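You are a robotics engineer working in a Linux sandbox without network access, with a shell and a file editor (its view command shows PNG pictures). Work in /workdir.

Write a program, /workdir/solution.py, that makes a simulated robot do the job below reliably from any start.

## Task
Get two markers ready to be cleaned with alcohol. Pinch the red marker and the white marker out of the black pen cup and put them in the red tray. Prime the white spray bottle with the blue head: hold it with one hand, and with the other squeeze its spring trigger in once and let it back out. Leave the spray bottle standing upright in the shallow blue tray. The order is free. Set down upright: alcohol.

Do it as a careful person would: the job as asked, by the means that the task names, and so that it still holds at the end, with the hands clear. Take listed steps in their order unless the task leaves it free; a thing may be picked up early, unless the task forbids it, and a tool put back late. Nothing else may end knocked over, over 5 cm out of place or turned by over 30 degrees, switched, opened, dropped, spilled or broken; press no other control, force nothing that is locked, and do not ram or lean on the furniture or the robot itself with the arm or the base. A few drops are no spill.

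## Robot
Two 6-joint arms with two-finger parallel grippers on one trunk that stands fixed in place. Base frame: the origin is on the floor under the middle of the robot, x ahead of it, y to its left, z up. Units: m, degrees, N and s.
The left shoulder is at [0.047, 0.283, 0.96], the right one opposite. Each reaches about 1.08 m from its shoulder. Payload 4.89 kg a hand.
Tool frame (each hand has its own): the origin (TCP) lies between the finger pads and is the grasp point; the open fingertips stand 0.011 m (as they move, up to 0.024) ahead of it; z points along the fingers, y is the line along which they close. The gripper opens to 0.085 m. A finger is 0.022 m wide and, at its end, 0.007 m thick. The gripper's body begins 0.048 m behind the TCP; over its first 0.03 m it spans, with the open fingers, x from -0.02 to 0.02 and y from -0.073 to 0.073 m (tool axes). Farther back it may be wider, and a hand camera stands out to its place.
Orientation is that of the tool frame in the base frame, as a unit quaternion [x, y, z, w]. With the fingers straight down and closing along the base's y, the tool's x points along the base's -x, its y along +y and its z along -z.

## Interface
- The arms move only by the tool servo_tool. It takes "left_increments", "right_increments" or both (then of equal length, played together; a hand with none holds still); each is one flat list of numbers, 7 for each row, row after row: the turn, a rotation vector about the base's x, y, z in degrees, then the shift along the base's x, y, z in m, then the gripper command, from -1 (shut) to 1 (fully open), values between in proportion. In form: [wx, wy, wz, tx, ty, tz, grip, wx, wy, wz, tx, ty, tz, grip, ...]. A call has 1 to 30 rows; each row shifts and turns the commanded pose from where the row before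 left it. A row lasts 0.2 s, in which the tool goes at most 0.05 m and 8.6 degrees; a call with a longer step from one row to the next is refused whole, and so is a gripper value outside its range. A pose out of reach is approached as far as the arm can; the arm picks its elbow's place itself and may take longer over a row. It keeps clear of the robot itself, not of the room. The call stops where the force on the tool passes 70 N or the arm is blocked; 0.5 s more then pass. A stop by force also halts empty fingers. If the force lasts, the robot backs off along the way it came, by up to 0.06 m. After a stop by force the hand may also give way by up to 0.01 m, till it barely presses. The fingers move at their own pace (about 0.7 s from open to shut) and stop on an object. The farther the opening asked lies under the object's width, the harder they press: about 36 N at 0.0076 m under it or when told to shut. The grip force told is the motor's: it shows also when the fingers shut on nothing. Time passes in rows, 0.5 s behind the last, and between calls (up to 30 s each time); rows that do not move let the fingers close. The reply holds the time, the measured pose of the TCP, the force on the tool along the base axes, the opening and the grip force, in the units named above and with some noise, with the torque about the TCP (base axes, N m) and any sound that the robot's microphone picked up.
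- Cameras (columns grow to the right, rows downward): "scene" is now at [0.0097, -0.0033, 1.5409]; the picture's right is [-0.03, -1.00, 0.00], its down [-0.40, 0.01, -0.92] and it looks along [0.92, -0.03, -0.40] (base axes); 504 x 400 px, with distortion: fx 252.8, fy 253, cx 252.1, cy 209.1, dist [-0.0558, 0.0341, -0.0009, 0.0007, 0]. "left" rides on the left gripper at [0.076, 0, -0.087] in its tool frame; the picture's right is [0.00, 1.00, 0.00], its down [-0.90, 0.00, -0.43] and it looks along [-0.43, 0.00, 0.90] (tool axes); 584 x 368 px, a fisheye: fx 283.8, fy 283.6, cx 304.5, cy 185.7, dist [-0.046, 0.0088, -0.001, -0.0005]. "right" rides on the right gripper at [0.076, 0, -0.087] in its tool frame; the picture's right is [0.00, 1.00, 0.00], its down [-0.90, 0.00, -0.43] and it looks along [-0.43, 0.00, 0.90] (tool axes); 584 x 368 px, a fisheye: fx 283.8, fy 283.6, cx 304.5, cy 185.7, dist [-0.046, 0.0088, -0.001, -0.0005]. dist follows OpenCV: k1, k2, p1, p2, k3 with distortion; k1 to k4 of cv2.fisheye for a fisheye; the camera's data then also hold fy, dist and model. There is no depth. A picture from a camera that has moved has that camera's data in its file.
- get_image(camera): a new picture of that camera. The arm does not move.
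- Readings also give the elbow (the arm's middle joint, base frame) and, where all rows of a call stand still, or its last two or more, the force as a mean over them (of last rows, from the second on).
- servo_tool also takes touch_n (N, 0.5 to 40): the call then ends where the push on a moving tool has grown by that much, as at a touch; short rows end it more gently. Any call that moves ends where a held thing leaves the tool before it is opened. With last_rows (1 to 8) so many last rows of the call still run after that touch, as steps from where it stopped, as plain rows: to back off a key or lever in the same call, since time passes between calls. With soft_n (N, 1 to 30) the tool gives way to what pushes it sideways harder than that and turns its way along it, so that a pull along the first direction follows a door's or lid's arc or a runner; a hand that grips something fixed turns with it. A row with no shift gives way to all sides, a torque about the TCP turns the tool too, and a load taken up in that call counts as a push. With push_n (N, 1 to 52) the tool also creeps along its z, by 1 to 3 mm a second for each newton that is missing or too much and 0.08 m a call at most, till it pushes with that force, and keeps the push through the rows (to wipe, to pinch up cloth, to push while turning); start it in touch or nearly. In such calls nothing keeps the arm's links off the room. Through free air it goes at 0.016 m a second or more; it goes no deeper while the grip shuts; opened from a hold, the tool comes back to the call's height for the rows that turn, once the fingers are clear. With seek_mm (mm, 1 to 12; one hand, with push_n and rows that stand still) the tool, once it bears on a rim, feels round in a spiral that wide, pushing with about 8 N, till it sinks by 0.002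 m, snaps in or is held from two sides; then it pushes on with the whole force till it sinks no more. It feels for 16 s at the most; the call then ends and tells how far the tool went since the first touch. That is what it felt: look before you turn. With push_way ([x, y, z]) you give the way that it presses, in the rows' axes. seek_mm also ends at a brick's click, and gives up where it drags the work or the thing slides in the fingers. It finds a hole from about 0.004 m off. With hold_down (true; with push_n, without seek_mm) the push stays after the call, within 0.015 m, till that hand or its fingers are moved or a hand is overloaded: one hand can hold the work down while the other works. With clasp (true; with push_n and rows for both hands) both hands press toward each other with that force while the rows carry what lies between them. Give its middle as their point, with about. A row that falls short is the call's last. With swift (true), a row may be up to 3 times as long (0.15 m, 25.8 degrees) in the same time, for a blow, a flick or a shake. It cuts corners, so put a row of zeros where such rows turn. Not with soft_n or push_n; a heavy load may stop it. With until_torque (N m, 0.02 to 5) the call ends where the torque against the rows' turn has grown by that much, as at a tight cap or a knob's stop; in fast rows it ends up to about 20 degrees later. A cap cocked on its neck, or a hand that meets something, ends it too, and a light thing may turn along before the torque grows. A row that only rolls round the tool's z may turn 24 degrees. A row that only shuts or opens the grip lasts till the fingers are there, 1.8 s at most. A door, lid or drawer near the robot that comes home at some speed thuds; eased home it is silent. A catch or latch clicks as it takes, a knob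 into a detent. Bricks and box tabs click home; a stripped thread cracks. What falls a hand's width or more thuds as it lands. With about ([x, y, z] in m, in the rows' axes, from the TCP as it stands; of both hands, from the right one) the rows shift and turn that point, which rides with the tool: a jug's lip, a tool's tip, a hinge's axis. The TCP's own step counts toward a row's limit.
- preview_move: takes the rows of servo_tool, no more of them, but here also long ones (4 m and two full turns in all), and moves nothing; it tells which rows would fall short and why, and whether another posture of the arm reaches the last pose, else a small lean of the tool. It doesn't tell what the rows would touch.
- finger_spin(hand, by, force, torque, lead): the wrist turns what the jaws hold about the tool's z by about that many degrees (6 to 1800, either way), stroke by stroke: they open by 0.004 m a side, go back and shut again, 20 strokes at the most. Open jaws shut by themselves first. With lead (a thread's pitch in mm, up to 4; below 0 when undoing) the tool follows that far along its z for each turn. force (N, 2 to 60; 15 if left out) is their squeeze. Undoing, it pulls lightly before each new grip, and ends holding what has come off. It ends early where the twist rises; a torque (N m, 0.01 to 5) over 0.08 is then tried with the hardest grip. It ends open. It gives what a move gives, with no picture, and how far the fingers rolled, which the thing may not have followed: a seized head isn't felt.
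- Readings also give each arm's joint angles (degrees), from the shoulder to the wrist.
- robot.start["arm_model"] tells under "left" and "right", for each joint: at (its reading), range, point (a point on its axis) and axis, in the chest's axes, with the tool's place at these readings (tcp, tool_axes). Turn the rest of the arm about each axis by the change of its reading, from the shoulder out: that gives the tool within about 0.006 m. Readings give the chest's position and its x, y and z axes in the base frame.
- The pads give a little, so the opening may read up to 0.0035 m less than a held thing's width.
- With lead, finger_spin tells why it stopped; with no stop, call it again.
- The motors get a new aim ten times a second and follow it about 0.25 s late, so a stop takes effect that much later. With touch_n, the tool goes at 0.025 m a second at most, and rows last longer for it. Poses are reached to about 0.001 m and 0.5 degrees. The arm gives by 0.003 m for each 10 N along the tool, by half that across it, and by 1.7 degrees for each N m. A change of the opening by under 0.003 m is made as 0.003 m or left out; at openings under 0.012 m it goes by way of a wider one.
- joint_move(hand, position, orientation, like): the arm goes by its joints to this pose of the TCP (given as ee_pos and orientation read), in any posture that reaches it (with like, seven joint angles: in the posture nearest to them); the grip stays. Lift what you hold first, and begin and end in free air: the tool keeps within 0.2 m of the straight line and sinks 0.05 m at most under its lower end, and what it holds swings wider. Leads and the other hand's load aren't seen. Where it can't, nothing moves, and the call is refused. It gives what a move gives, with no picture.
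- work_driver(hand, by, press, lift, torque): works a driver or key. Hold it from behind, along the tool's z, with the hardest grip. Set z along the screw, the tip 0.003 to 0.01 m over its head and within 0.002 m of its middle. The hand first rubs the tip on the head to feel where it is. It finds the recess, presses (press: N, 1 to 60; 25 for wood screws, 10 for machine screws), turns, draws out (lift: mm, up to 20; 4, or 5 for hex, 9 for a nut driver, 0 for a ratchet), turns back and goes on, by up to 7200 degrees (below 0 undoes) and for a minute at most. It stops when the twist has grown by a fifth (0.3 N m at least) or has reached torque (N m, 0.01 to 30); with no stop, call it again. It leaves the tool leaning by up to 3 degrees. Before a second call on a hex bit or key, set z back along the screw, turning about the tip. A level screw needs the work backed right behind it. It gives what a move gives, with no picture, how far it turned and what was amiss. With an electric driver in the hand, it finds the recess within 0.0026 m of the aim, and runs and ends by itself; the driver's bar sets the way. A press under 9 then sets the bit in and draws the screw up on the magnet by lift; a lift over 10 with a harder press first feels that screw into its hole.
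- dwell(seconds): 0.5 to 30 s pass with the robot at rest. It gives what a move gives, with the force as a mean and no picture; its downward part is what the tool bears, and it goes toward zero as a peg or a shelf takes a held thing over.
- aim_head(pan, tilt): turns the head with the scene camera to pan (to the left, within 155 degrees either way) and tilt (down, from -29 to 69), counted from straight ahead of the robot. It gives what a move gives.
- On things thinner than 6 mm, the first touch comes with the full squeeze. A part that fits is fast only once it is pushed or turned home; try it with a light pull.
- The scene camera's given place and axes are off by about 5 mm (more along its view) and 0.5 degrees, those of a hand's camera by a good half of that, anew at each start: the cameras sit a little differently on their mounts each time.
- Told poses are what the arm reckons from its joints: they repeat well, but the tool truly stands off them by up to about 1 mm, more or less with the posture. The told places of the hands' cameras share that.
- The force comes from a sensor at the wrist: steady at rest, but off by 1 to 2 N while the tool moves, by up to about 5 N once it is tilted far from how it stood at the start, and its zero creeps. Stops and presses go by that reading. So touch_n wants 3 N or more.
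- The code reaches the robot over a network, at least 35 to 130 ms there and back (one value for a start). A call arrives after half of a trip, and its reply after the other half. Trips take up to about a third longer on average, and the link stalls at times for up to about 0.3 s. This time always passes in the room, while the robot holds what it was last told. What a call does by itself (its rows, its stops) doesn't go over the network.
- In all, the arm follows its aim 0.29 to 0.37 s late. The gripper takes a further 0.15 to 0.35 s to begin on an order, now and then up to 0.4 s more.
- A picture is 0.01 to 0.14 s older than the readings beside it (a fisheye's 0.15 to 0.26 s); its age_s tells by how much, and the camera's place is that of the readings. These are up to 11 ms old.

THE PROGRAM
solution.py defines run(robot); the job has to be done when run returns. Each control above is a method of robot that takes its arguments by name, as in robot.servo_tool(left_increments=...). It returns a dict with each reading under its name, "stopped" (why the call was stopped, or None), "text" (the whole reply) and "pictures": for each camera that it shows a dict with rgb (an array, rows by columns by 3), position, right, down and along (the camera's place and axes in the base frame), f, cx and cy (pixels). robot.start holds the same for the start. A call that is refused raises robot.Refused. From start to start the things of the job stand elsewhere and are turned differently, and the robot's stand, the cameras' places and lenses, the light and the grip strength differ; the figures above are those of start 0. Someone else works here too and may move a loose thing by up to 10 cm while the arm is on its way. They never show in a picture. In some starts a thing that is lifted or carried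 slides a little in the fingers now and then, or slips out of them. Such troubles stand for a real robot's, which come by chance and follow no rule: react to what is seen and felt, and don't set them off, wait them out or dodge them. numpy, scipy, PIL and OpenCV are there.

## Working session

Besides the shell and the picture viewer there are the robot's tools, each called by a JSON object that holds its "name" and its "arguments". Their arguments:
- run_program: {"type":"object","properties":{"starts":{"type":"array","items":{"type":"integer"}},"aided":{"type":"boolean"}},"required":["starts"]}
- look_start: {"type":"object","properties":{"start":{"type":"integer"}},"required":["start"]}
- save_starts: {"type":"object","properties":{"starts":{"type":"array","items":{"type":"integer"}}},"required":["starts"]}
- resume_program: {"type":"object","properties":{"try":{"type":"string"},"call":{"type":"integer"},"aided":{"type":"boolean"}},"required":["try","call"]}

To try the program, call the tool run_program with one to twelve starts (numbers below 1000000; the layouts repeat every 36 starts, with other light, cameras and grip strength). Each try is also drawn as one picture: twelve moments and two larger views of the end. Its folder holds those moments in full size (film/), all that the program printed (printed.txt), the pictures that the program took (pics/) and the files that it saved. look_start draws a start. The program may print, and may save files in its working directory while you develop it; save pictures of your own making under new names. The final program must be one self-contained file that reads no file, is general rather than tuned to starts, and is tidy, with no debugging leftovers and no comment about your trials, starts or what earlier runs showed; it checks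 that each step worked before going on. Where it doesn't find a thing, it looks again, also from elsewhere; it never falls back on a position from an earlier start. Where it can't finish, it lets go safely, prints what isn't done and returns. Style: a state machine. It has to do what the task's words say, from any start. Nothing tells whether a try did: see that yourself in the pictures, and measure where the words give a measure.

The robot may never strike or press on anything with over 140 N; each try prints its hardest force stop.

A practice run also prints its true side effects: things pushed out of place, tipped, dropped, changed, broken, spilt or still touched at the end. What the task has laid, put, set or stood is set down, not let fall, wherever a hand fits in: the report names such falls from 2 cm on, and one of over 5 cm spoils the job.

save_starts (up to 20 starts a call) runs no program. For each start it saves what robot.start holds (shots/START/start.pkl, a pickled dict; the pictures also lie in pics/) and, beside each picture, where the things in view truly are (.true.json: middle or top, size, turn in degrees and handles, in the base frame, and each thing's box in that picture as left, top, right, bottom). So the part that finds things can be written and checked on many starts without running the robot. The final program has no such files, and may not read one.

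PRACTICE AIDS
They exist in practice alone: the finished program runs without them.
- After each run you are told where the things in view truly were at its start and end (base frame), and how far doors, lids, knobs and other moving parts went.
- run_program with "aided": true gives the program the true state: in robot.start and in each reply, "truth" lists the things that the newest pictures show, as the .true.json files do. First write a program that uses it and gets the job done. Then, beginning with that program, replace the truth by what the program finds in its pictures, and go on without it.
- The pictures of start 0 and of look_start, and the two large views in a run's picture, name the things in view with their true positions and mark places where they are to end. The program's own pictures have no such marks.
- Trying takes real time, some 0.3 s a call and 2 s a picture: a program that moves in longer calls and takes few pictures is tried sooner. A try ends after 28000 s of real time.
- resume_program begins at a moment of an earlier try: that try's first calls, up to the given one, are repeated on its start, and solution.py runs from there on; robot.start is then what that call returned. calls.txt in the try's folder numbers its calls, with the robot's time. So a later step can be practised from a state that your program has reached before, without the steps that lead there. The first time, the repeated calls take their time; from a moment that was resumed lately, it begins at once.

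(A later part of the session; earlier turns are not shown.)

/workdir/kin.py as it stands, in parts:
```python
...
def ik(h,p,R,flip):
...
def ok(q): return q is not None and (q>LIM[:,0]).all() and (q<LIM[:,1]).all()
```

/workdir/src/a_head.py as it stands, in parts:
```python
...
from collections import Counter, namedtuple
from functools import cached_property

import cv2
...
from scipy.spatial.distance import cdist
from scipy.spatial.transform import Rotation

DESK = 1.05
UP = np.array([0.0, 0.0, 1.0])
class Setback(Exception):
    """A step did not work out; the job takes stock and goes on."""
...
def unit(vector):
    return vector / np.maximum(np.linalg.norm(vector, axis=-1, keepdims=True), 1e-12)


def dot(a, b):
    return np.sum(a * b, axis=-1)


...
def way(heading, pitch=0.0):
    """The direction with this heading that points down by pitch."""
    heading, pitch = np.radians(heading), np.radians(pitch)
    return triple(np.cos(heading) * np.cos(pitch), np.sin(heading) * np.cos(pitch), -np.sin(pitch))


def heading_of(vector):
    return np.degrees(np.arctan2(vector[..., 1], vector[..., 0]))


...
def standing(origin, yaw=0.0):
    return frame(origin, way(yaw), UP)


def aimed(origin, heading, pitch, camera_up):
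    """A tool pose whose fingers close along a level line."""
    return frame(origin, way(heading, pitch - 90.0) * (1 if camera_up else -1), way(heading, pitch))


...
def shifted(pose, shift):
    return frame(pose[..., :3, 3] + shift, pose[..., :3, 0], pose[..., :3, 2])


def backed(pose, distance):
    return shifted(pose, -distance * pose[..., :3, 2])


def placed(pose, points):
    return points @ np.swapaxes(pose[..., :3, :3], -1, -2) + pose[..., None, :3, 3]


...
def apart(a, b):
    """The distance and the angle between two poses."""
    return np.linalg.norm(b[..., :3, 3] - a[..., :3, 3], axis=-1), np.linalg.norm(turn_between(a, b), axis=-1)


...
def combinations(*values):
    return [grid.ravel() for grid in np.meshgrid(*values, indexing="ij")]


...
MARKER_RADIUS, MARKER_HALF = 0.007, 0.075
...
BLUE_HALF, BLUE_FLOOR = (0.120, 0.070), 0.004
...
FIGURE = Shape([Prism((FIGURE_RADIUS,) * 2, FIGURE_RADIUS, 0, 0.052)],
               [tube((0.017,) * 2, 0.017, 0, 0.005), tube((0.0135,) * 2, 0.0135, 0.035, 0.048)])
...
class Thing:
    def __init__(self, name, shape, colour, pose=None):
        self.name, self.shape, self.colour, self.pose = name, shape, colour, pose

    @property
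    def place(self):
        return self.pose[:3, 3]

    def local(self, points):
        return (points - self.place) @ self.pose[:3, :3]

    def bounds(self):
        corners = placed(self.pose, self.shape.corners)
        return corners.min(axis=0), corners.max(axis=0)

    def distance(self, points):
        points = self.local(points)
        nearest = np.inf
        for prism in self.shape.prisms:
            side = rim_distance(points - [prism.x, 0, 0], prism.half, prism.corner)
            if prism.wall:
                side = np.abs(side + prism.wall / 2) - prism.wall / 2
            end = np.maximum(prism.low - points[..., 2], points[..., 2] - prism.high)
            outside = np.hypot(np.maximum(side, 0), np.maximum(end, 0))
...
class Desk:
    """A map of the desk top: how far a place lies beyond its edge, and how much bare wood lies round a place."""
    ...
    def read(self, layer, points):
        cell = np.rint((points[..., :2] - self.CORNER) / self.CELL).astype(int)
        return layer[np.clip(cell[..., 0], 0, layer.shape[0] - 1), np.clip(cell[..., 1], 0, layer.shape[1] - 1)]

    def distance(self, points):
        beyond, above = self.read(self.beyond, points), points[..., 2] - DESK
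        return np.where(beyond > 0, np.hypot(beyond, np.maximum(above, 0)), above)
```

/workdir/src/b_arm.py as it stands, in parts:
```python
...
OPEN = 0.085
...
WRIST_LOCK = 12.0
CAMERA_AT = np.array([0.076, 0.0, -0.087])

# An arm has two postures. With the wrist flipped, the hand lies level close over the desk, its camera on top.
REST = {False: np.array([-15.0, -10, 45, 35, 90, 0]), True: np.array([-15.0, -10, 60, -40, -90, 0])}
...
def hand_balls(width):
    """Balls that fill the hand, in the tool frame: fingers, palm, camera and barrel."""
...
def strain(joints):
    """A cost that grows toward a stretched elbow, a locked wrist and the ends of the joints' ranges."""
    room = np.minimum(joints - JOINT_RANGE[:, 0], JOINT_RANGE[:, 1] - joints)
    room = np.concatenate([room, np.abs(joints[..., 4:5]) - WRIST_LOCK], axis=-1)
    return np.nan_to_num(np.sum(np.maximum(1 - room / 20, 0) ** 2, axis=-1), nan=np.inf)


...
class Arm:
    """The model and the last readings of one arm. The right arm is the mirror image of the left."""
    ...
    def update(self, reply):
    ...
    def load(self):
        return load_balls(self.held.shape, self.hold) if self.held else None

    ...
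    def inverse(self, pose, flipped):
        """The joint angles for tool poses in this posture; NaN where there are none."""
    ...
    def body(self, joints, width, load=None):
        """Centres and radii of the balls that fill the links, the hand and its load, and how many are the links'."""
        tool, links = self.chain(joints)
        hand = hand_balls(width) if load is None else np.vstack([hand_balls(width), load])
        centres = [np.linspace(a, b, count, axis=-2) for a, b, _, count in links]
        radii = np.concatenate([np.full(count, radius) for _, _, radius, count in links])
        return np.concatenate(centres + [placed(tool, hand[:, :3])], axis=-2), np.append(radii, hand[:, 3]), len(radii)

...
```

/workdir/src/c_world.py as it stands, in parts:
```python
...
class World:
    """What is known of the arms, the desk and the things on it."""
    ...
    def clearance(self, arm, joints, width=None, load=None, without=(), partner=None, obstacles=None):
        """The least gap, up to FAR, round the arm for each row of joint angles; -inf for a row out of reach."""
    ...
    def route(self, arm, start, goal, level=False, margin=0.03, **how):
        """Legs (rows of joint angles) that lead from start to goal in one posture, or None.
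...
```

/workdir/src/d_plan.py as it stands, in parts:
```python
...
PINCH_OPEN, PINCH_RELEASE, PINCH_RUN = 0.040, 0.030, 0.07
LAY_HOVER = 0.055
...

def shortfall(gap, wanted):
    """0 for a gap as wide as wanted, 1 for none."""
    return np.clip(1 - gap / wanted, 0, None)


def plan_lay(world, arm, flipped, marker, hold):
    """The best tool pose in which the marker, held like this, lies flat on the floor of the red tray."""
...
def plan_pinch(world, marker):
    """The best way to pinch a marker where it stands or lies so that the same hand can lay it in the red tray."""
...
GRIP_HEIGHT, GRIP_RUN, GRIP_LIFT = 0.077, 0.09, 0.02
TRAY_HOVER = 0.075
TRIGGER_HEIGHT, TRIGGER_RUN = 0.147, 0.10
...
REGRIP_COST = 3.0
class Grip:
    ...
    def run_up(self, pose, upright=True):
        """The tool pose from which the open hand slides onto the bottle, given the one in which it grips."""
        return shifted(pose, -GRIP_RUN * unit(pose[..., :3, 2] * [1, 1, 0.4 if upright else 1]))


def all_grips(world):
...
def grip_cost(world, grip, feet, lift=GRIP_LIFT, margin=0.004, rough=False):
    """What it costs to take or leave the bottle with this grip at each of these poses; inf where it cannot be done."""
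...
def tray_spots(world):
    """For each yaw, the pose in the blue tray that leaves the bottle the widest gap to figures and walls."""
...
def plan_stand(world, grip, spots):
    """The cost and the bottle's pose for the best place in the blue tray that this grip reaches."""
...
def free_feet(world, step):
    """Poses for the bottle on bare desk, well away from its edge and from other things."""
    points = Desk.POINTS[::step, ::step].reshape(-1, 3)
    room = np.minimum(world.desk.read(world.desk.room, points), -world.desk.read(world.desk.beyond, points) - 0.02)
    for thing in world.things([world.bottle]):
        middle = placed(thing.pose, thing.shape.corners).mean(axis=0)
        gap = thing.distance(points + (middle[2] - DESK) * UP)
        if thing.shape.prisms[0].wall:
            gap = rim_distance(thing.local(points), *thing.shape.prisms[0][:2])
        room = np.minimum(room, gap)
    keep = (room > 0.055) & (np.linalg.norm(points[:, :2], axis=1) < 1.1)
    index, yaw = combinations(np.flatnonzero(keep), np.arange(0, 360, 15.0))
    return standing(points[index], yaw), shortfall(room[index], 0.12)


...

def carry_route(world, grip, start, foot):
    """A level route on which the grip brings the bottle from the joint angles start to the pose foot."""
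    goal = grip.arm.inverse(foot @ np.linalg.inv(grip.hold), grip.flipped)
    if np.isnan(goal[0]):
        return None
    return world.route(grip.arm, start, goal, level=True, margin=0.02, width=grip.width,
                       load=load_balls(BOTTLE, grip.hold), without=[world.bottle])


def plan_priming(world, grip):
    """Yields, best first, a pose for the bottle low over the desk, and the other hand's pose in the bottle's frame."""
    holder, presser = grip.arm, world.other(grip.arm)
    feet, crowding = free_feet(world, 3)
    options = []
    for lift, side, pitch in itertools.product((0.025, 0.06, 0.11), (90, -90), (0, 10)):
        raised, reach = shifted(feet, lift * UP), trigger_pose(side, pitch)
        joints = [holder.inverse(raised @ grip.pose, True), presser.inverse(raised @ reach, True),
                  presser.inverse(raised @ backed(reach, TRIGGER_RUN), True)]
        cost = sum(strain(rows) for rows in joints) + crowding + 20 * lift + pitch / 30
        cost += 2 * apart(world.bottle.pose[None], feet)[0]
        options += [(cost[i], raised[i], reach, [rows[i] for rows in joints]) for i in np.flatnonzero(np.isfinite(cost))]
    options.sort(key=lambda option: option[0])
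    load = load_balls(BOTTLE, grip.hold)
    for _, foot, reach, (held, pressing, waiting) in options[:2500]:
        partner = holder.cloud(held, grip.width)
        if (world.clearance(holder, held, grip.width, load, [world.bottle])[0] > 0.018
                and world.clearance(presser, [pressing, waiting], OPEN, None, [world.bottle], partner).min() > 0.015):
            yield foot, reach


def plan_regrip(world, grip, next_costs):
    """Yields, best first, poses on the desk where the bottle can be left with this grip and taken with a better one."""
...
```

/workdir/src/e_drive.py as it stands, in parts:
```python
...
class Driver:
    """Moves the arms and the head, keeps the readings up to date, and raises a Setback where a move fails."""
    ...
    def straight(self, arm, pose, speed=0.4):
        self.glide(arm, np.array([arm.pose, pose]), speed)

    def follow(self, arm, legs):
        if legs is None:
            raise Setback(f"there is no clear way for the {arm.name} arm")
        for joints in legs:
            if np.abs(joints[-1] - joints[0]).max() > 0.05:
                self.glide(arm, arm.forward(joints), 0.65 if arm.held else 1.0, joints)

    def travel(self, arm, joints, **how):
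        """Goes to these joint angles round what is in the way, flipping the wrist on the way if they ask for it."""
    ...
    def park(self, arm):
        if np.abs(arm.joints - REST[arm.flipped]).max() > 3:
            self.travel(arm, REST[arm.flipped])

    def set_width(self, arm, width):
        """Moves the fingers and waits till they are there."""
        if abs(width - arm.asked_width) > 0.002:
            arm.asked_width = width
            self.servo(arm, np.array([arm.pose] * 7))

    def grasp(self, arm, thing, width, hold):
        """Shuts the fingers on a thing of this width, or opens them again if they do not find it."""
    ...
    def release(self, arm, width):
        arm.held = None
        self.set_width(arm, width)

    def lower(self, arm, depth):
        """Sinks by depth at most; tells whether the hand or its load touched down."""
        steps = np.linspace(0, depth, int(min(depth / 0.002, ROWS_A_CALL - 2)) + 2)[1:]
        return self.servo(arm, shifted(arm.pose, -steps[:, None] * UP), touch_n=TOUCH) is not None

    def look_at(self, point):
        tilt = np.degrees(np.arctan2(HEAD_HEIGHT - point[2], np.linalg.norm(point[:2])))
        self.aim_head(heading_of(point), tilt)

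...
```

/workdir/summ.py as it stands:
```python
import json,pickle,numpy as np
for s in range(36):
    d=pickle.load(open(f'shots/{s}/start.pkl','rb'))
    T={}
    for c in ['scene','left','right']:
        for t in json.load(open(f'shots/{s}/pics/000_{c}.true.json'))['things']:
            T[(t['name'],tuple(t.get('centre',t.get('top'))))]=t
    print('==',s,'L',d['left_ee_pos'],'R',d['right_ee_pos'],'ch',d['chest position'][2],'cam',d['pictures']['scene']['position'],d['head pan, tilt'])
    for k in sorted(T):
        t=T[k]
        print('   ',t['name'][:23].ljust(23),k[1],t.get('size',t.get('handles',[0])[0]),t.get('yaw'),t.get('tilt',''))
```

```bash
cd /workdir; python3 - <<'EOF'
import re
p='src/a_head.py'; s=open(p).read()
s=s.replace("from functools import cached_property\n","from enum import Enum, auto\nfrom functools import cached_property\n")
s=s.replace("import Rotation\n","import Rotation, Slerp\n")
s=s.replace('''        self.name, self.shape, self.colour, self.pose = name, shape, colour, pose

    @property
    def place(self):
        return self.pose[:3, 3]
''','''        self.name, self.shape, self.colour, self.pose = name, shape, colour, pose
        self.measured = False
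        self.last_place = None

    @property
    def place(self):
        return self.pose[:3, 3]

    @property
    def middle(self):
        return np.mean(self.bounds(), axis=0)

    @property
    def upright(self):
        return self.pose[2, 2] > 0.99

    def lose(self):
        if self.pose is not None:
            self.last_place = self.place
        self.pose, self.measured = None, False
''')
open(p,'w').write(s)
p='src/b_arm.py'; s=open(p).read()
s=s.replace("CAMERA_AT = np.array([0.076, 0.0, -0.087])\n","CAMERA_AT, CAMERA_TILT = np.array([0.076, 0.0, -0.087]), 25.5\nHEAD_HEIGHT = 1.53\n")
open(p,'w').write(s)
p='src/d_plan.py'; s=open(p).read()
s='''# ---------------------------------------------------------------- plans for looking

def shortfall(gap, wanted):
    """0 for a gap as wide as wanted, 1 for none."""
    return np.clip(1 - gap / wanted, 0, None)


def plan_view(world, arms, target, distance, elevation, sights=(), subjects=()):
    """The arm and the joint angles from which a hand camera best sees the target, from another side than before."""
    heading, slope, span, off = combinations(np.arange(0, 360, 15.0), [20, 30, 40, 50, 60, 70],
                                             distance * np.array([1, 1.25, 1.6, 2.1]), [2, -16])
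    sight = way(heading, slope)
    cost = np.abs(slope - elevation) / 30 + 2 * np.log(span / distance) + np.abs(off) / 100
    for earlier in sights:
        cost += 6 * shortfall(np.degrees(np.arccos(np.clip(sight @ earlier, -1, 1))), 45)
    rays = target - np.linspace(0.1, 1, 14)[:, None, None] * span[:, None] * sight
    for thing in world.things(subjects):
        cost += 4 * shortfall(np.maximum(thing.distance(rays).min(axis=0), 0), 0.035) * (thing.bounds()[1][2] > target[2])
    options = []
    for arm, flipped, camera_up in itertools.product(arms, (False, True), (False, True)):
        poses = aimed(rays[-1], heading, slope - (CAMERA_TILT + off) * (1 if camera_up else -1), camera_up)
        joints = arm.inverse(shifted(poses, -poses[:, :3, :3] @ CAMERA_AT), flipped)
        total = cost + strain(joints) + 0.8 * (flipped != arm.flipped)
        total += np.linalg.norm(np.nan_to_num(joints - (arm.joints if flipped == arm.flipped else REST[flipped])), axis=1) / 200
        best = np.argsort(total)[:80]
        clear = world.clearance(arm, joints[best], load=arm.load) > 0.045
        options += [(total[i], arm, joints[i]) for i in best[clear]]
    if not options:
        raise Setback("no hand camera gets a view")
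    return min(options, key=lambda option: option[0])[1:]


'''+s.replace('''def shortfall(gap, wanted):
    """0 for a gap as wide as wanted, 1 for none."""
    return np.clip(1 - gap / wanted, 0, None)


''','')
s=s.replace('''        middle = placed(thing.pose, thing.shape.corners).mean(axis=0)
        gap = thing.distance(points + (middle[2] - DESK) * UP)''','''        gap = thing.distance(points + (thing.middle[2] - DESK) * UP)''')
open(p,'w').write(s)
EOF
cat > src/g_job.py <<'EOF'
# ---------------------------------------------------------------- the job

class State(Enum):
    SURVEY = auto()
    CHOOSE = auto()
    PINCH_MARKER = auto()
    LAY_MARKER = auto()
    TAKE_BOTTLE = auto()
    REGRIP_BOTTLE = auto()
    PRIME_BOTTLE = auto()
    STAND_BOTTLE = auto()
    CHECK = auto()
    RECOVER = auto()
    GIVE_UP = auto()
    DONE = auto()


MOST_SETBACKS = 14
SQUEEZED, RELAXED = 0.055, 0.058


class Job:
    """The state machine. Each state has a method of its name, which returns the next state."""

    def __init__(self, robot):
        self.world = World()
        self.driver = Driver(robot, self.world)
        self.eyes = Eyes(robot, self.world)
        self.laid = set()
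        self.primed = self.stood = False
        self.grip = None
        self.setbacks = 0

    def run(self):
        state = State.SURVEY
        while state is not State.DONE:
            try:
                state = getattr(self, state.name.lower())()
            except Setback as setback:
                print(f"{state.name}: {setback}")
                self.setbacks += 1
                state = State.RECOVER if self.setbacks <= MOST_SETBACKS else State.GIVE_UP

    # Looking

    def free_arms(self):
        return [arm for arm in self.world.arms if not arm.held]

    def holder(self):
        return next((arm for arm in self.world.arms if arm.held), None)

    def park_others(self, arm=None):
        for other in self.free_arms():
            if other is not arm:
                self.driver.park(other)

    def inspect(self, target, distance, elevation, subjects, count=2, arms=None):
        """Pictures of a place, taken by the hand cameras from different sides."""
        pictures = []
        for _ in range(count):
            sights = [unit(target - picture.position) for picture in pictures]
            arm, joints = plan_view(self.world, arms or self.free_arms(), target, distance, elevation, sights, subjects)
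            arms = [arm]
            self.park_others(arm)
            self.driver.travel(arm, joints)
            pictures.append(self.eyes.shoot(arm.name))
        return pictures

    def glance(self, thing):
        """A picture of a thing from the head."""
        self.driver.look_at(thing.place)
        return self.eyes.shoot("scene")

    def survey(self):
        world = self.world
        self.park_others()
        pan, pictures = self.driver.pan, []
        for turn in (25, -25):
            self.driver.aim_head(pan + turn, 35)
            pictures.append(self.eyes.shoot("scene"))
        self.driver.aim_head(pan, 35)
        self.eyes.survey(pictures)
        return State.CHOOSE

    def choose(self):
        world, arm = self.world, self.holder()
        if arm and arm.held in world.markers:
            return State.LAY_MARKER
        if arm:
            if not self.primed:
                return State.PRIME_BOTTLE if self.grip.frees_trigger else State.REGRIP_BOTTLE
            return State.STAND_BOTTLE
        if len(self.laid) < len(world.markers):
            return State.PINCH_MARKER
        if not (self.primed and self.stood):
            return State.TAKE_BOTTLE
        return State.CHECK

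    # The markers

    def pinch_marker(self):
        world, driver, eyes = self.world, self.driver, self.eyes
        tray, cup = world.red_tray, world.cup
        if not tray.measured:
            eyes.measure(tray, self.inspect(tray.middle, 0.30, 60, [tray], count=1))
        waiting = [marker for marker in world.markers if marker not in self.laid]
        pictures = self.inspect(cup.place + 0.11 * UP, 0.22, 45, [cup, *world.markers])
        eyes.measure(cup, pictures)
        for marker in waiting:
            eyes.find_marker(marker, pictures)
        plans = [(plan, marker) for marker in waiting if (plan := plan_pinch(world, marker))]
        if not plans:
            raise Setback("there is no way to pinch a marker")
        (_, arm, flipped, pose, lift), marker = min(plans, key=lambda pair: pair[0].cost)
        self.park_others(arm)
        driver.set_width(arm, PINCH_OPEN)
        driver.reach(arm, backed(pose, PINCH_RUN), flipped)
        eyes.confirm(marker, eyes.shoot(arm.name))
        driver.straight(arm, pose, 0.3)
        eyes.confirm(marker, eyes.shoot(arm.name))
        hold = np.linalg.inv(arm.pose) @ marker.pose
        hold[1, 3] = 0
        driver.grasp(arm, marker, 2 * MARKER_RADIUS, hold)
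        driver.straight(arm, shifted(arm.pose, lift), 0.4)
        return State.LAY_MARKER

    def lay_marker(self):
        world, driver, eyes = self.world, self.driver, self.eyes
        arm, tray = self.holder(), world.red_tray
        marker = arm.held
        eyes.measure_held(arm, [eyes.shoot(arm.name), self.glance(marker)])
        lay = plan_lay(world, arm, arm.flipped, marker, arm.hold)
        if not lay:
            raise Setback("there is no way to lay the marker down")
        driver.reach(arm, shifted(lay.pose, LAY_HOVER * UP), arm.flipped, margin=0.02)
        pictures = [eyes.shoot(arm.name), self.glance(marker)]
        eyes.confirm(tray, pictures[0])
        eyes.measure_held(arm, pictures)
        driver.straight(arm, shifted(lay.pose, 0.012 * UP))
        if not driver.lower(arm, 0.02):
            raise Setback("the marker did not touch the floor of the tray")
        driver.straight(arm, shifted(arm.pose, 0.001 * UP))
        driver.release(arm, PINCH_RELEASE)
        self.laid.add(marker)
        driver.straight(arm, shifted(arm.pose, 0.09 * UP))
        eyes.shoot(arm.name)
        return State.CHOOSE

    # The bottle

    def remaining_costs(self):
        """For each grip, what the rest of the job costs once the bottle is held with it, without a new grip."""
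        spots = tray_spots(self.world)
        return {grip: grip.cost + plan_stand(self.world, grip, spots)[0] if self.primed or grip.frees_trigger else np.inf
                for grip in all_grips(self.world)}

    def measure_blue_tray(self):
        tray = self.world.blue_tray
        pictures = self.inspect(tray.middle, 0.26, 60, [tray, *(self.world.figures or [])])
        self.eyes.measure(tray, pictures)
        self.eyes.find_figures(pictures)

    def take_bottle(self):
        world, driver, eyes = self.world, self.driver, self.eyes
        bottle = world.bottle
        if not world.blue_tray.measured:
            self.measure_blue_tray()
        eyes.measure(bottle, self.inspect(bottle.place + 0.14 * UP, 0.27, 40, [bottle]))
        rest = self.remaining_costs()
        least = min(rest.values())
        costs = {grip: 2 * grip_cost(world, grip, bottle.pose[None], margin=0.008)[0]
                 + min(rest[grip], least + REGRIP_COST + grip.cost + 1.5 * (not grip.frees_trigger and not self.primed))
                 for grip in rest}
        grip = min(costs, key=costs.get)
        if not np.isfinite(costs[grip]):
            raise Setback("there is no way to grip the bottle")
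        arm, pose = grip.arm, bottle.pose @ grip.pose
        self.park_others(arm)
        driver.set_width(arm, OPEN)
        driver.reach(arm, grip.run_up(pose), grip.flipped)
        eyes.confirm(bottle, eyes.shoot(arm.name))
        driver.straight(arm, pose, 0.3)
        eyes.confirm(bottle, eyes.shoot(arm.name))
        driver.grasp(arm, bottle, grip.width, grip.hold)
        self.grip, self.stood = grip, False
        driver.straight(arm, shifted(arm.pose, GRIP_LIFT * UP))
        return State.CHOOSE

    def carry(self, feet):
        """Brings the bottle to the first of these poses that there is a way to, and returns its number."""
        for number, foot in enumerate(itertools.islice(feet, 6)):
            if legs := carry_route(self.world, self.grip.arm, foot):
                self.driver.follow(self.grip.arm, legs)
                return number
        raise Setback("there is no way to carry the bottle")

    def set_down(self, foot):
        """Lowers the bottle till it stands at this pose, lets go and draws the hand back."""
        driver, arm = self.driver, self.grip.arm
        pose = foot @ np.linalg.inv(arm.hold)
        driver.straight(arm, shifted(pose, 0.012 * UP), 0.3)
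        if not driver.lower(arm, 0.022):
            raise Setback("the bottle did not touch down")
        driver.straight(arm, shifted(arm.pose, 0.0005 * UP))
        driver.release(arm, OPEN)
        self.world.bottle.pose = foot
        driver.straight(arm, self.grip.run_up(arm.pose), 0.3)

    def regrip_bottle(self):
        feet = list(itertools.islice(plan_regrip(self.world, self.grip, self.remaining_costs()), 6))
        self.set_down(feet[self.carry(shifted(foot, GRIP_LIFT * UP) for foot in feet)])
        return State.CHOOSE

    def prime_bottle(self):
        world, driver, eyes = self.world, self.driver, self.eyes
        holder, bottle = self.grip.arm, world.bottle
        presser = world.other(holder)
        driver.set_width(presser, OPEN)
        driver.travel(presser, REST[True])
        plans = list(itertools.islice(plan_priming(world, self.grip), 6))
        reach = plans[self.carry(foot for foot, _ in plans)][1]
        driver.reach(presser, bottle.pose @ backed(reach, TRIGGER_RUN), True)
        eyes.measure_held(holder, [eyes.shoot(presser.name), eyes.shoot(holder.name), self.glance(bottle)])
        driver.straight(presser, bottle.pose @ backed(reach, TRIGGER_RUN))
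        driver.straight(presser, bottle.pose @ reach, 0.3)
        eyes.shoot(presser.name)
        driver.set_width(presser, 0.040)
        pressed = presser.width, presser.squeeze
        eyes.shoot(presser.name)
        driver.set_width(presser, OPEN)
        eyes.shoot(presser.name)
        driver.straight(presser, backed(presser.pose, TRIGGER_RUN), 0.3)
        if not (0.044 < pressed[0] < SQUEEZED and pressed[1] > 15):
            raise Setback(f"the trigger did not go in: the fingers shut at {pressed[0]:.3f} m")
        self.primed = True
        driver.park(presser)
        return State.CHOOSE

    def stand_bottle(self):
        world, eyes = self.world, self.eyes
        spots = tray_spots(world)
        cost, foot = plan_stand(world, self.grip, spots)
        if cost + self.grip.cost > min(self.remaining_costs().values()) + REGRIP_COST + 1:
            return State.REGRIP_BOTTLE
        self.carry([shifted(foot, TRAY_HOVER * UP)])
        eyes.shoot(self.grip.arm.name)
        eyes.confirm(world.blue_tray, self.glance(world.blue_tray))
        self.set_down(foot)
        self.stood = True
        eyes.shoot(self.grip.arm.name)
        return State.CHOOSE

    # The end, and what goes wrong

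    def check(self):
        self.park_others()
        self.glance(self.world.bottle)
        print("Both markers lie in the red tray, and the primed spray bottle stands in the blue tray.")
        return State.DONE

    def recover(self):
        for arm in self.free_arms():
            self.eyes.shoot(arm.name)
        self.eyes.shoot("scene")
        return State.DONE

    def give_up(self):
        return State.DONE


def run(robot):
    Job(robot).run()
EOF
python3 - <<'EOF'
p='/workdir/src/d_plan.py'; s=open(p).read()
a=s.index("def carry_route"); b=s.index("def plan_priming")
s=s[:a]+'''def carry_route(world, arm, foot):
    """A level route on which the arm brings the bottle that it holds to this pose."""
    goal = arm.inverse(foot @ np.linalg.inv(arm.hold), arm.flipped)
    return None if np.isnan(goal[0]) else world.route(arm, arm.joints, goal, level=True, margin=0.02, load=arm.load)


'''+s[b:]
open(p,'w').write(s)
EOF
mkdir -p dev; cat > dev/truth_eyes.py <<'EOF'
# ---- development only: perception from the true state
import pickle, json
class Shot:
    def __init__(s, d): s.position = np.array(d["position"])
TRUE = {}
def absorb(truth, tag=""):
    figs = []
    for t in truth or []:
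        if "centre" not in t: continue
        name = t["name"]; c = np.array(t["centre"])
        if name in ("marker pen", "wet resin figure"):
            keys = [k for k in TRUE if k.startswith(name)]
            near = min(keys, key=lambda k: np.linalg.norm(np.array(TRUE[k]["centre"]) - c), default=None)
            same = [u for u in truth if u["name"] == name]
            limit = 3 if name == "marker pen" else 2
            if near is None or (len(keys) < limit and np.linalg.norm(np.array(TRUE[near]["centre"]) - c) > 0.012 and len(same) > 0 and not MOVED[0]):
                near = f"{name} {len(keys)}"
            name = near
        old = TRUE.get(name)
        TRUE[name] = t
MOVED = [False]
class Logged:
    def __init__(s, robot):
        s._r = robot; s.start = robot.start; s.Refused = robot.Refused; s.n = 0; s.truth = robot.start.get("truth"); s.prev = None; s.seen = {}
        s.keep(s.truth)
    def keep(s, truth):
        by = {}
        for t in truth or []:
            if "centre" in t: by.setdefault(t["name"], []).append(t)
        for k, v in by.items():
            if len(v) >= len(s.seen.get(k, [])) or k not in ("marker pen", "wet resin figure"): s.seen[k] = v
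            else:
                old = list(s.seen[k])
                for t in v:
                    i = int(np.argmin([np.linalg.norm(np.subtract(u["centre"], t["centre"])) for u in old])); old.pop(i)
                s.seen[k] = v + old
    def __getattr__(s, name):
        f = getattr(s._r, name)
        def call(**kw):
            r = f(**kw); s.n += 1
            s.truth = r.get("truth"); s.keep(s.truth)
            line_ = f"  [{s.n}] {name} " + (kw.get("camera", "") if name == "get_image" else f"t={r['t']} rows={[(k[0], len(v) // 7) for k, v in kw.items() if k.endswith('increments')]} L{r['left_ee_pos']} {r['left_grip_width']}/{r['left_grip_force']} R{r['right_ee_pos']} {r['right_grip_width']}/{r['right_grip_force']} {r['stopped'] or ''}")
            ch = []
            for t in s.truth or []:
                if "centre" not in t: continue
                key = (t["name"], tuple(t["centre"]), t.get("yaw"), t.get("tilt"), t.get("now"))
                if s.prev is None: s.prev = set()
                if key not in s.prev and "trigger" not in t["name"] or (t.get("now") or 0) > 1:
                    ch.append(f"{t['name'][:9]} {t['centre']} y{t.get('yaw')} t{t.get('tilt')} {t.get('now', '')}")
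                s.prev.add(key)
            print(line_ + ("\n        " + " | ".join(ch) if ch else ""))
            if "sound" in r.get("text", "") or "heard" in r.get("text", ""):
                print("        TEXT", [l for l in r["text"].split("\n") if "sound" in l or "heard" in l])
            return r
        return call
class Eyes:
    def __init__(s, robot, world):
        s.robot, s.world = robot, world
    def shoot(s, camera):
        r = s.robot.get_image(camera=camera)
        if not getattr(s.robot._r, "mock", False):
            w = s.world
            pickle.dump(dict(n=s.robot.n, camera=camera, truth=r.get("truth"), pic={k: v for k, v in r["pictures"][camera].items() if k != "rgb"},
                             arms={a.name: dict(joints=a.joints, pose=a.pose, width=a.width, held=a.held and a.held.name, hold=a.hold) for a in w.arms},
                             things={t.name: t.pose for t in [w.bottle, w.cup, w.red_tray, w.blue_tray, *w.markers]}), open(f"state_{s.robot.n:03d}.pkl", "wb"))
        return Shot(r["pictures"][camera])
    def true_pose(s, thing):
        seen = s.robot.seen; w = s.world
        def foot(t, z=DESK): return standing(np.array([*t["centre"][:2], z]), t["yaw"])
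        if thing is w.bottle:
            t = seen["alcohol sprayer"][0]
            return standing(np.array(t["centre"]) - 0.106 * UP - 0.010 * way(t["yaw"] + 180), t["yaw"] + 180)
        if thing is w.red_tray: return foot(seen["red tray"][0])
        if thing is w.blue_tray: return foot(seen["drip tray"][0])
        if thing is w.cup:
            if "pen cup" in seen: return foot(seen["pen cup"][0])
            m = min(seen["marker pen"], key=lambda t: t["centre"][0])
            return standing(np.array([m["centre"][0] + 0.007, m["centre"][1] - 0.012, DESK]))
        ms = [t for t in seen["marker pen"] if t["tilt"] < 5 and t["centre"][2] < 1.135]
        if thing.pose is not None:
            t = min(ms, key=lambda t: np.linalg.norm(t["centre"] - thing.place), default=None)
        else:
            d = np.array([-0.021, 0.012, 0]) @ standing(np.zeros(3), getattr(s, "turn", 0))[:3, :3].T
            t = max(ms, key=lambda t: np.dot(t["centre"], d) * (1 if thing.colour == "white" else -1), default=None)
        if t is None: raise Setback("marker not upright")
        return standing(np.array(t["centre"]))
    def survey(s, pictures):
        w = s.world
        for thing in (w.bottle, w.cup, w.red_tray, w.blue_tray): thing.pose = s.true_pose(thing)
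        s.turn = turn = -45 if w.cup.place[1] < -0.2 else 0
        P = (Desk.POINTS - w.cup.place) @ standing(np.zeros(3), turn)[:3, :3]
        top = (P[..., 0] > -0.29) & (P[..., 1] < 0.62) & (P[..., 0] < 0.9) & (P[..., 1] > -1.1)
        bare = top & (np.hypot(P[..., 0] - 0.21, P[..., 1] + 0.02) > 0.09) & (P[..., 0] < 0.5)
        w.desk = Desk(top, bare)
    def measure(s, thing, pictures):
        thing.pose = s.true_pose(thing); thing.measured = True
    find_marker = measure
    def find_figures(s, pictures):
        s.world.figures = [Thing("figure", FIGURE, None, standing(np.array([*t["centre"][:2], DESK + BLUE_FLOOR]))) for t in s.robot.seen["wet resin figure"]]
    def confirm(s, thing, picture):
        d = apart(thing.pose, s.true_pose(thing))[0]
        if d > 0.005: raise Setback(f"the {thing.name} has moved by {d:.3f}")
    def measure_held(s, arm, pictures):
        pass
EOF
cat > dev/tail.py <<'EOF'


def run(robot):
    import time
    job = Job(Logged(robot))
    for state in State:
        name = state.name.lower()
        if hasattr(job, name):
            def wrap(f, name=name):
                def g():
                    print("==", name); t = time.process_time()
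                    try: return f()
                    finally: print("   cpu %.1f" % (time.process_time() - t))
                return g
            setattr(job, name, wrap(getattr(job, name)))
    job.run()
    return job
EOF
cat > build.sh <<'EOF'
#!/bin/bash
cd /workdir
case $1 in
truth) cat src/a_head.py src/b_arm.py src/c_world.py src/d_plan.py src/e_drive.py dev/truth_eyes.py src/g_job.py dev/tail.py > ${2:-solution.py};;
esac
EOF
chmod +x build.sh
cat > mock.py <<'EOF'
"""A kinematic stand-in for the robot, to try the planner offline."""
import sys, pickle, json, io, contextlib, time, numpy as np, importlib
from scipy.spatial.transform import Rotation as Rot
S=importlib.import_module('mocksol')
import kin
def layout(n):
    d=pickle.load(open(f'/workdir/shots/{n}/start.pkl','rb')); T={}
    for c in ['scene','left','right']:
        for t in json.load(open(f'/workdir/shots/{n}/pics/000_{c}.true.json'))['things']:
            if 'trigger' in t['name']: continue
            t=dict(t)
            if 'top' in t: t['centre']=[*t['top'][:2],1.062]; t['tilt']=0
            T[(t['name'],tuple(np.round(t['centre'][:2],3)))]=t
    T=[t for t in T.values() if t['name']!='wet resin figure']
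    return d,T
EXTRA=json.load(open('/workdir/extra.json'))
class Mock:
    mock=True
    class Refused(Exception): pass
    def __init__(s,n,rng=None):
        d,T=layout(n); s.t=0; s.pan=d['head pan, tilt'][0]
        T=[t for t in T if t['name'] not in('tape roll',) and not(t['name']=='marker pen' and t['tilt']>5)]
        for t in EXTRA.get(str(n),[]):
            if not any(u['name']==t['name'] for u in T): T.append(t)
        s.T=T
        tray=[t for t in T if t['name']=='drip tray'][0]
        for a in (-0.06,0.04):
            T.append(dict(name='wet resin figure',centre=list(np.array(tray['centre'])+a*S.way(tray['yaw'])),yaw=0,tilt=0))
        s.arms={}
        for h in('left','right'):
            a=S.Arm(h); a.update(d); s.arms[h]=a; a.obj=None
        s.start=s.reply()
    def reply(s,stopped=None):
        r={'t':round(s.t,1),'stopped':stopped,'head pan, tilt':[s.pan,30],'text':'','truth':[dict(t,centre=[round(float(v),4) for v in t['centre']]) for t in s.T]}
        for h,a in s.arms.items():
            r.update({h+'_ee_pos':a.pose[:3,3].round(4).tolist(),h+'_orientation':Rot.from_matrix(a.pose[:3,:3]).as_quat().tolist(),h+'_joint angles':np.insert(a.joints,2,0).round(1).tolist(),h+'_grip_width':round(a.width,4),h+'_grip_force':35 if a.width>getattr(a,'ask',1)+0.002 else 0,h+'_wrist_force':[0,0,0]})
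        return r
    def move(s,a,pose,flip):
        q=kin.ik(a.name,pose[:3,3],pose[:3,:3],flip)
        if q is None or not kin.ok(q): return False
        a.joints,a.pose=q,pose
        if a.obj:
            t,hold=a.obj; P=pose@hold; t['centre']=P[:3,3].tolist(); t['tilt']=float(np.degrees(np.arccos(np.clip(P[2,2],-1,1)))); t['yaw']=float(S.heading_of(P[:3,0]))
        return True
    def servo_tool(s,touch_n=None,**kw):
        stopped=None
        for k,v in kw.items():
            a=s.arms[k.split('_')[0]]; rows=np.reshape(v,(-1,7))
            if len(rows)>30 or np.linalg.norm(rows[:,:3],axis=1).max()>8.6 or np.linalg.norm(rows[:,3:6],axis=1).max()>0.05: raise s.Refused('row too long')
            s.t+=0.2*len(rows)+0.6
            for r in rows:
                P=a.pose.copy(); P[:3,:3]=Rot.from_rotvec(r[:3],degrees=True).as_matrix()@P[:3,:3]; P[:3,3]+=r[3:6]
                if not s.move(a,P,a.joints[4]<0): stopped='out of reach'; break
                if touch_n and a.obj:
                    t=a.obj[0]; low=t['centre'][2]-(0.106 if t['name'][0]=='a' else 0.007)
                    if low<1.0545 and (t['name'][0]!='a' or low<1.0505 or np.linalg.norm(np.subtract(t['centre'],[u for u in s.T if u['name']=='drip tray'][0]['centre'])[:2])<0.1) or S.placed(a.pose,S.hand_balls(0.014)[:30,:3])[:,2].min()-0.004<1.0545: stopped='touch'; break
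            ask=(rows[-1,6]+1)/2*0.085
            if abs(ask-getattr(a,'ask',0.085))>1e-3:
                a.ask=ask; a.width=ask; a.obj=None
                for t in s.T:
                    c=np.array(t['centre']); rel=(c-a.pose[:3,3])@a.pose[:3,:3]
                    if t['name']=='marker pen' and ask<0.014 and abs(rel[1])<0.008 and np.linalg.norm(rel)<0.07:
                        a.width=0.0135; a.obj=(t,np.linalg.inv(a.pose)@S.standing(c))
                    if t['name'][0]=='a' and ask<0.05 and np.linalg.norm(rel)<0.07:
                        if ask>0.03: a.width=0.051; continue
                        a.width=0.05 if abs(S.way(t['yaw'])@a.pose[:3,1])<0.7 else 0.066; a.obj=(t,np.linalg.inv(a.pose)@S.standing(c,t['yaw']))
        return s.reply(stopped)
    def joint_move(s,hand,position,orientation,like):
        a=s.arms[hand]; P=np.eye(4); P[:3,:3]=Rot.from_quat(orientation).as_matrix(); P[:3,3]=position
        s.move(a,P,like[5]<0); s.t+=3; return s.reply()
    def aim_head(s,pan,tilt): s.pan=pan; s.t+=1; return s.reply()
    def dwell(s,seconds): return s.reply()
    def get_image(s,camera):
        p=np.array([0,0,1.53]) if camera=='scene' else S.placed(s.arms[camera].pose,S.CAMERA_AT[None])[0]
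        return dict(truth=s.reply()['truth'],pictures={camera:dict(position=p)},stopped=None,text='')
if __name__=='__main__':
    verbose=sys.argv[1]=='-v'
    for n in map(int,sys.argv[1+verbose:]):
        out=io.StringIO(); t0=time.time()
        try:
            m=Mock(n)
            with contextlib.redirect_stdout(out): S.run(m)
        except Exception as e:
            import traceback; out.write('EXC '+traceback.format_exc()[-700:].replace('\n',' / '))
        L=out.getvalue().split('\n')
        if verbose: print('\n'.join(L))
        print(n,'%.0fs'%(time.time()-t0),'robot %.0fs'%m.t,' '.join(l[3:8] for l in L if l.startswith('==') and 'choose' not in l),[l for l in L if l and l[0] not in ' ='],flush=True)
EOF
python3 - <<'EOF'
import json
for n in range(36):
    names=set()
    cnt=set()
    for c in ['scene','left','right']:
        for t in json.load(open(f'/workdir/shots/{n}/pics/000_{c}.true.json'))['things']:
            names.add(t['name'])
            if t['name']=='marker pen' and t['tilt']<5: cnt.add(tuple(t['centre']))
    miss={'alcohol sprayer','drip tray','red tray'}-names
    if miss or len(cnt)!=2: print(n,miss,cnt)
EOF
echo '{}' > extra.json; ./build.sh truth mocksol.py; python3 mock.py -v 0 | cut -c1-200 | tail -80
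```

```text
15 {'drip tray'} {(0.753, 0.192, 1.129), (0.774, 0.18, 1.129)}
== survey
   cpu 0.0
SURVEY: there is no clear way for the left arm
== recover
  [1] get_image left
        alcohol s [0.686, 0.008, 1.156] y61.0 t0  | drip tray [0.688, -0.376, 1.062] y-63.0 t0  | marker pe [0.824, 0.13, 1.129] y0.0 t0  | red tray [0.914, 0.451, 1.067] y163.0 t0  | marker pe [0.803
  [2] get_image right
  [3] get_image scene
   cpu 0.0

0 0s robot 0s surve recov ['SURVEY: there is no clear way for the left arm']
```

```bash
cd /workdir; cat > t.py <<'EOF'
import mock, numpy as np
S=mock.S
for n in range(36):
    if n==15: continue
    m=mock.Mock(n); w=S.World(); d=S.Driver(m,w)
    out=[]
    for a in w.arms:
        out.append((w.clearance(a,[a.joints,S.REST[False],S.REST[True],S.GATE[False],S.GATE[True]])).round(3).tolist())
        out.append(w.clearance(a,np.linspace(a.joints,S.REST[False],10)).min().round(3))
    print(n,out)
a=w.arms[0]
c,r,l=a.body(S.REST[False],0.085); print(l,len(r))
outer=np.linalg.norm(c[l::3,None]-c[None,:l-4],axis=-1)-r[l::3,None]-r[:l-4]
print(np.unravel_index(outer.argmin(),outer.shape),outer.min(), w.trunk.distance(c).min(), (w.desk.distance(c)-r).min())
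EOF
python3 t.py | tail -12; grep -h -A3 drip shots/15/pics/*.true.json | head -3; python3 summ.py | grep -A8 '== 15'
```

```text
26 [[0.021, 0.021, 0.021, 0.021, 0.021], np.float64(0.021), [0.021, 0.021, 0.021, 0.021, 0.021], np.float64(0.021)]
27 [[0.021, 0.021, 0.021, 0.021, 0.021], np.float64(0.021), [0.021, 0.021, 0.021, 0.021, 0.021], np.float64(0.021)]
28 [[0.021, 0.021, 0.021, 0.021, 0.021], np.float64(0.021), [0.021, 0.021, 0.021, 0.021, 0.021], np.float64(0.021)]
29 [[0.021, 0.021, 0.021, 0.021, 0.021], np.float64(0.021), [0.021, 0.021, 0.021, 0.021, 0.021], np.float64(0.021)]
30 [[0.021, 0.021, 0.021, 0.021, 0.021], np.float64(0.021), [0.021, 0.021, 0.021, 0.021, 0.021], np.float64(0.021)]
31 [[0.021, 0.021, 0.021, 0.021, 0.021], np.float64(0.021), [0.021, 0.021, 0.021, 0.021, 0.021], np.float64(0.021)]
32 [[0.021, 0.021, 0.021, 0.021, 0.021], np.float64(0.021), [0.021, 0.021, 0.021, 0.021, 0.021], np.float64(0.021)]
33 [[0.021, 0.021, 0.021, 0.021, 0.021], np.float64(0.021), [0.021, 0.021, 0.021, 0.021, 0.021], np.float64(0.021)]
34 [[0.021, 0.021, 0.021, 0.021, 0.021], np.float64(0.021), [0.021, 0.021, 0.021, 0.021, 0.021], np.float64(0.021)]
35 [[0.021, 0.021, 0.021, 0.021, 0.021], np.float64(0.021), [0.021, 0.021, 0.021, 0.021, 0.021], np.float64(0.021)]
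30 90
(np.int64(18), np.int64(25)) 0.010980390271855697 0.11118052832598659 0.3150713400474292
== 15 L [0.3997, 0.255, 1.2984] R [0.381, -0.5889, 1.3039] ch 0.9599 cam [0.0077 0.0205 1.5422] [12.3, 22.6]
    alcohol sprayer         (0.755, -0.086, 1.156) [0.098, 0.05, 0.212] 56.0 0
    alcohol sprayer trigger (0.738, -0.11, 1.217) [0.734, -0.116, 1.211] None 
    marker pen              (0.753, 0.192, 1.129) [0.014, 0.014, 0.15] 0.0 0
    marker pen              (0.774, 0.18, 1.129) [0.014, 0.014, 0.15] 0.0 0
    pen cup                 (0.76, 0.18, 1.097) [0.09, 0.09, 0.095] 0.0 0
    red tray                (0.688, 0.432, 1.067) [0.2, 0.13, 0.035] 87.0 0
== 16 L [0.4543, 0.3279, 1.2762] R [0.3758, -0.0956, 1.315] ch 0.9601 cam [0.0039 0.0025 1.5193] [1.6, 36.6]
    alcohol sprayer         (0.683, 0.094, 1.156) [0.098, 0.05, 0.212] -23.0 0
```

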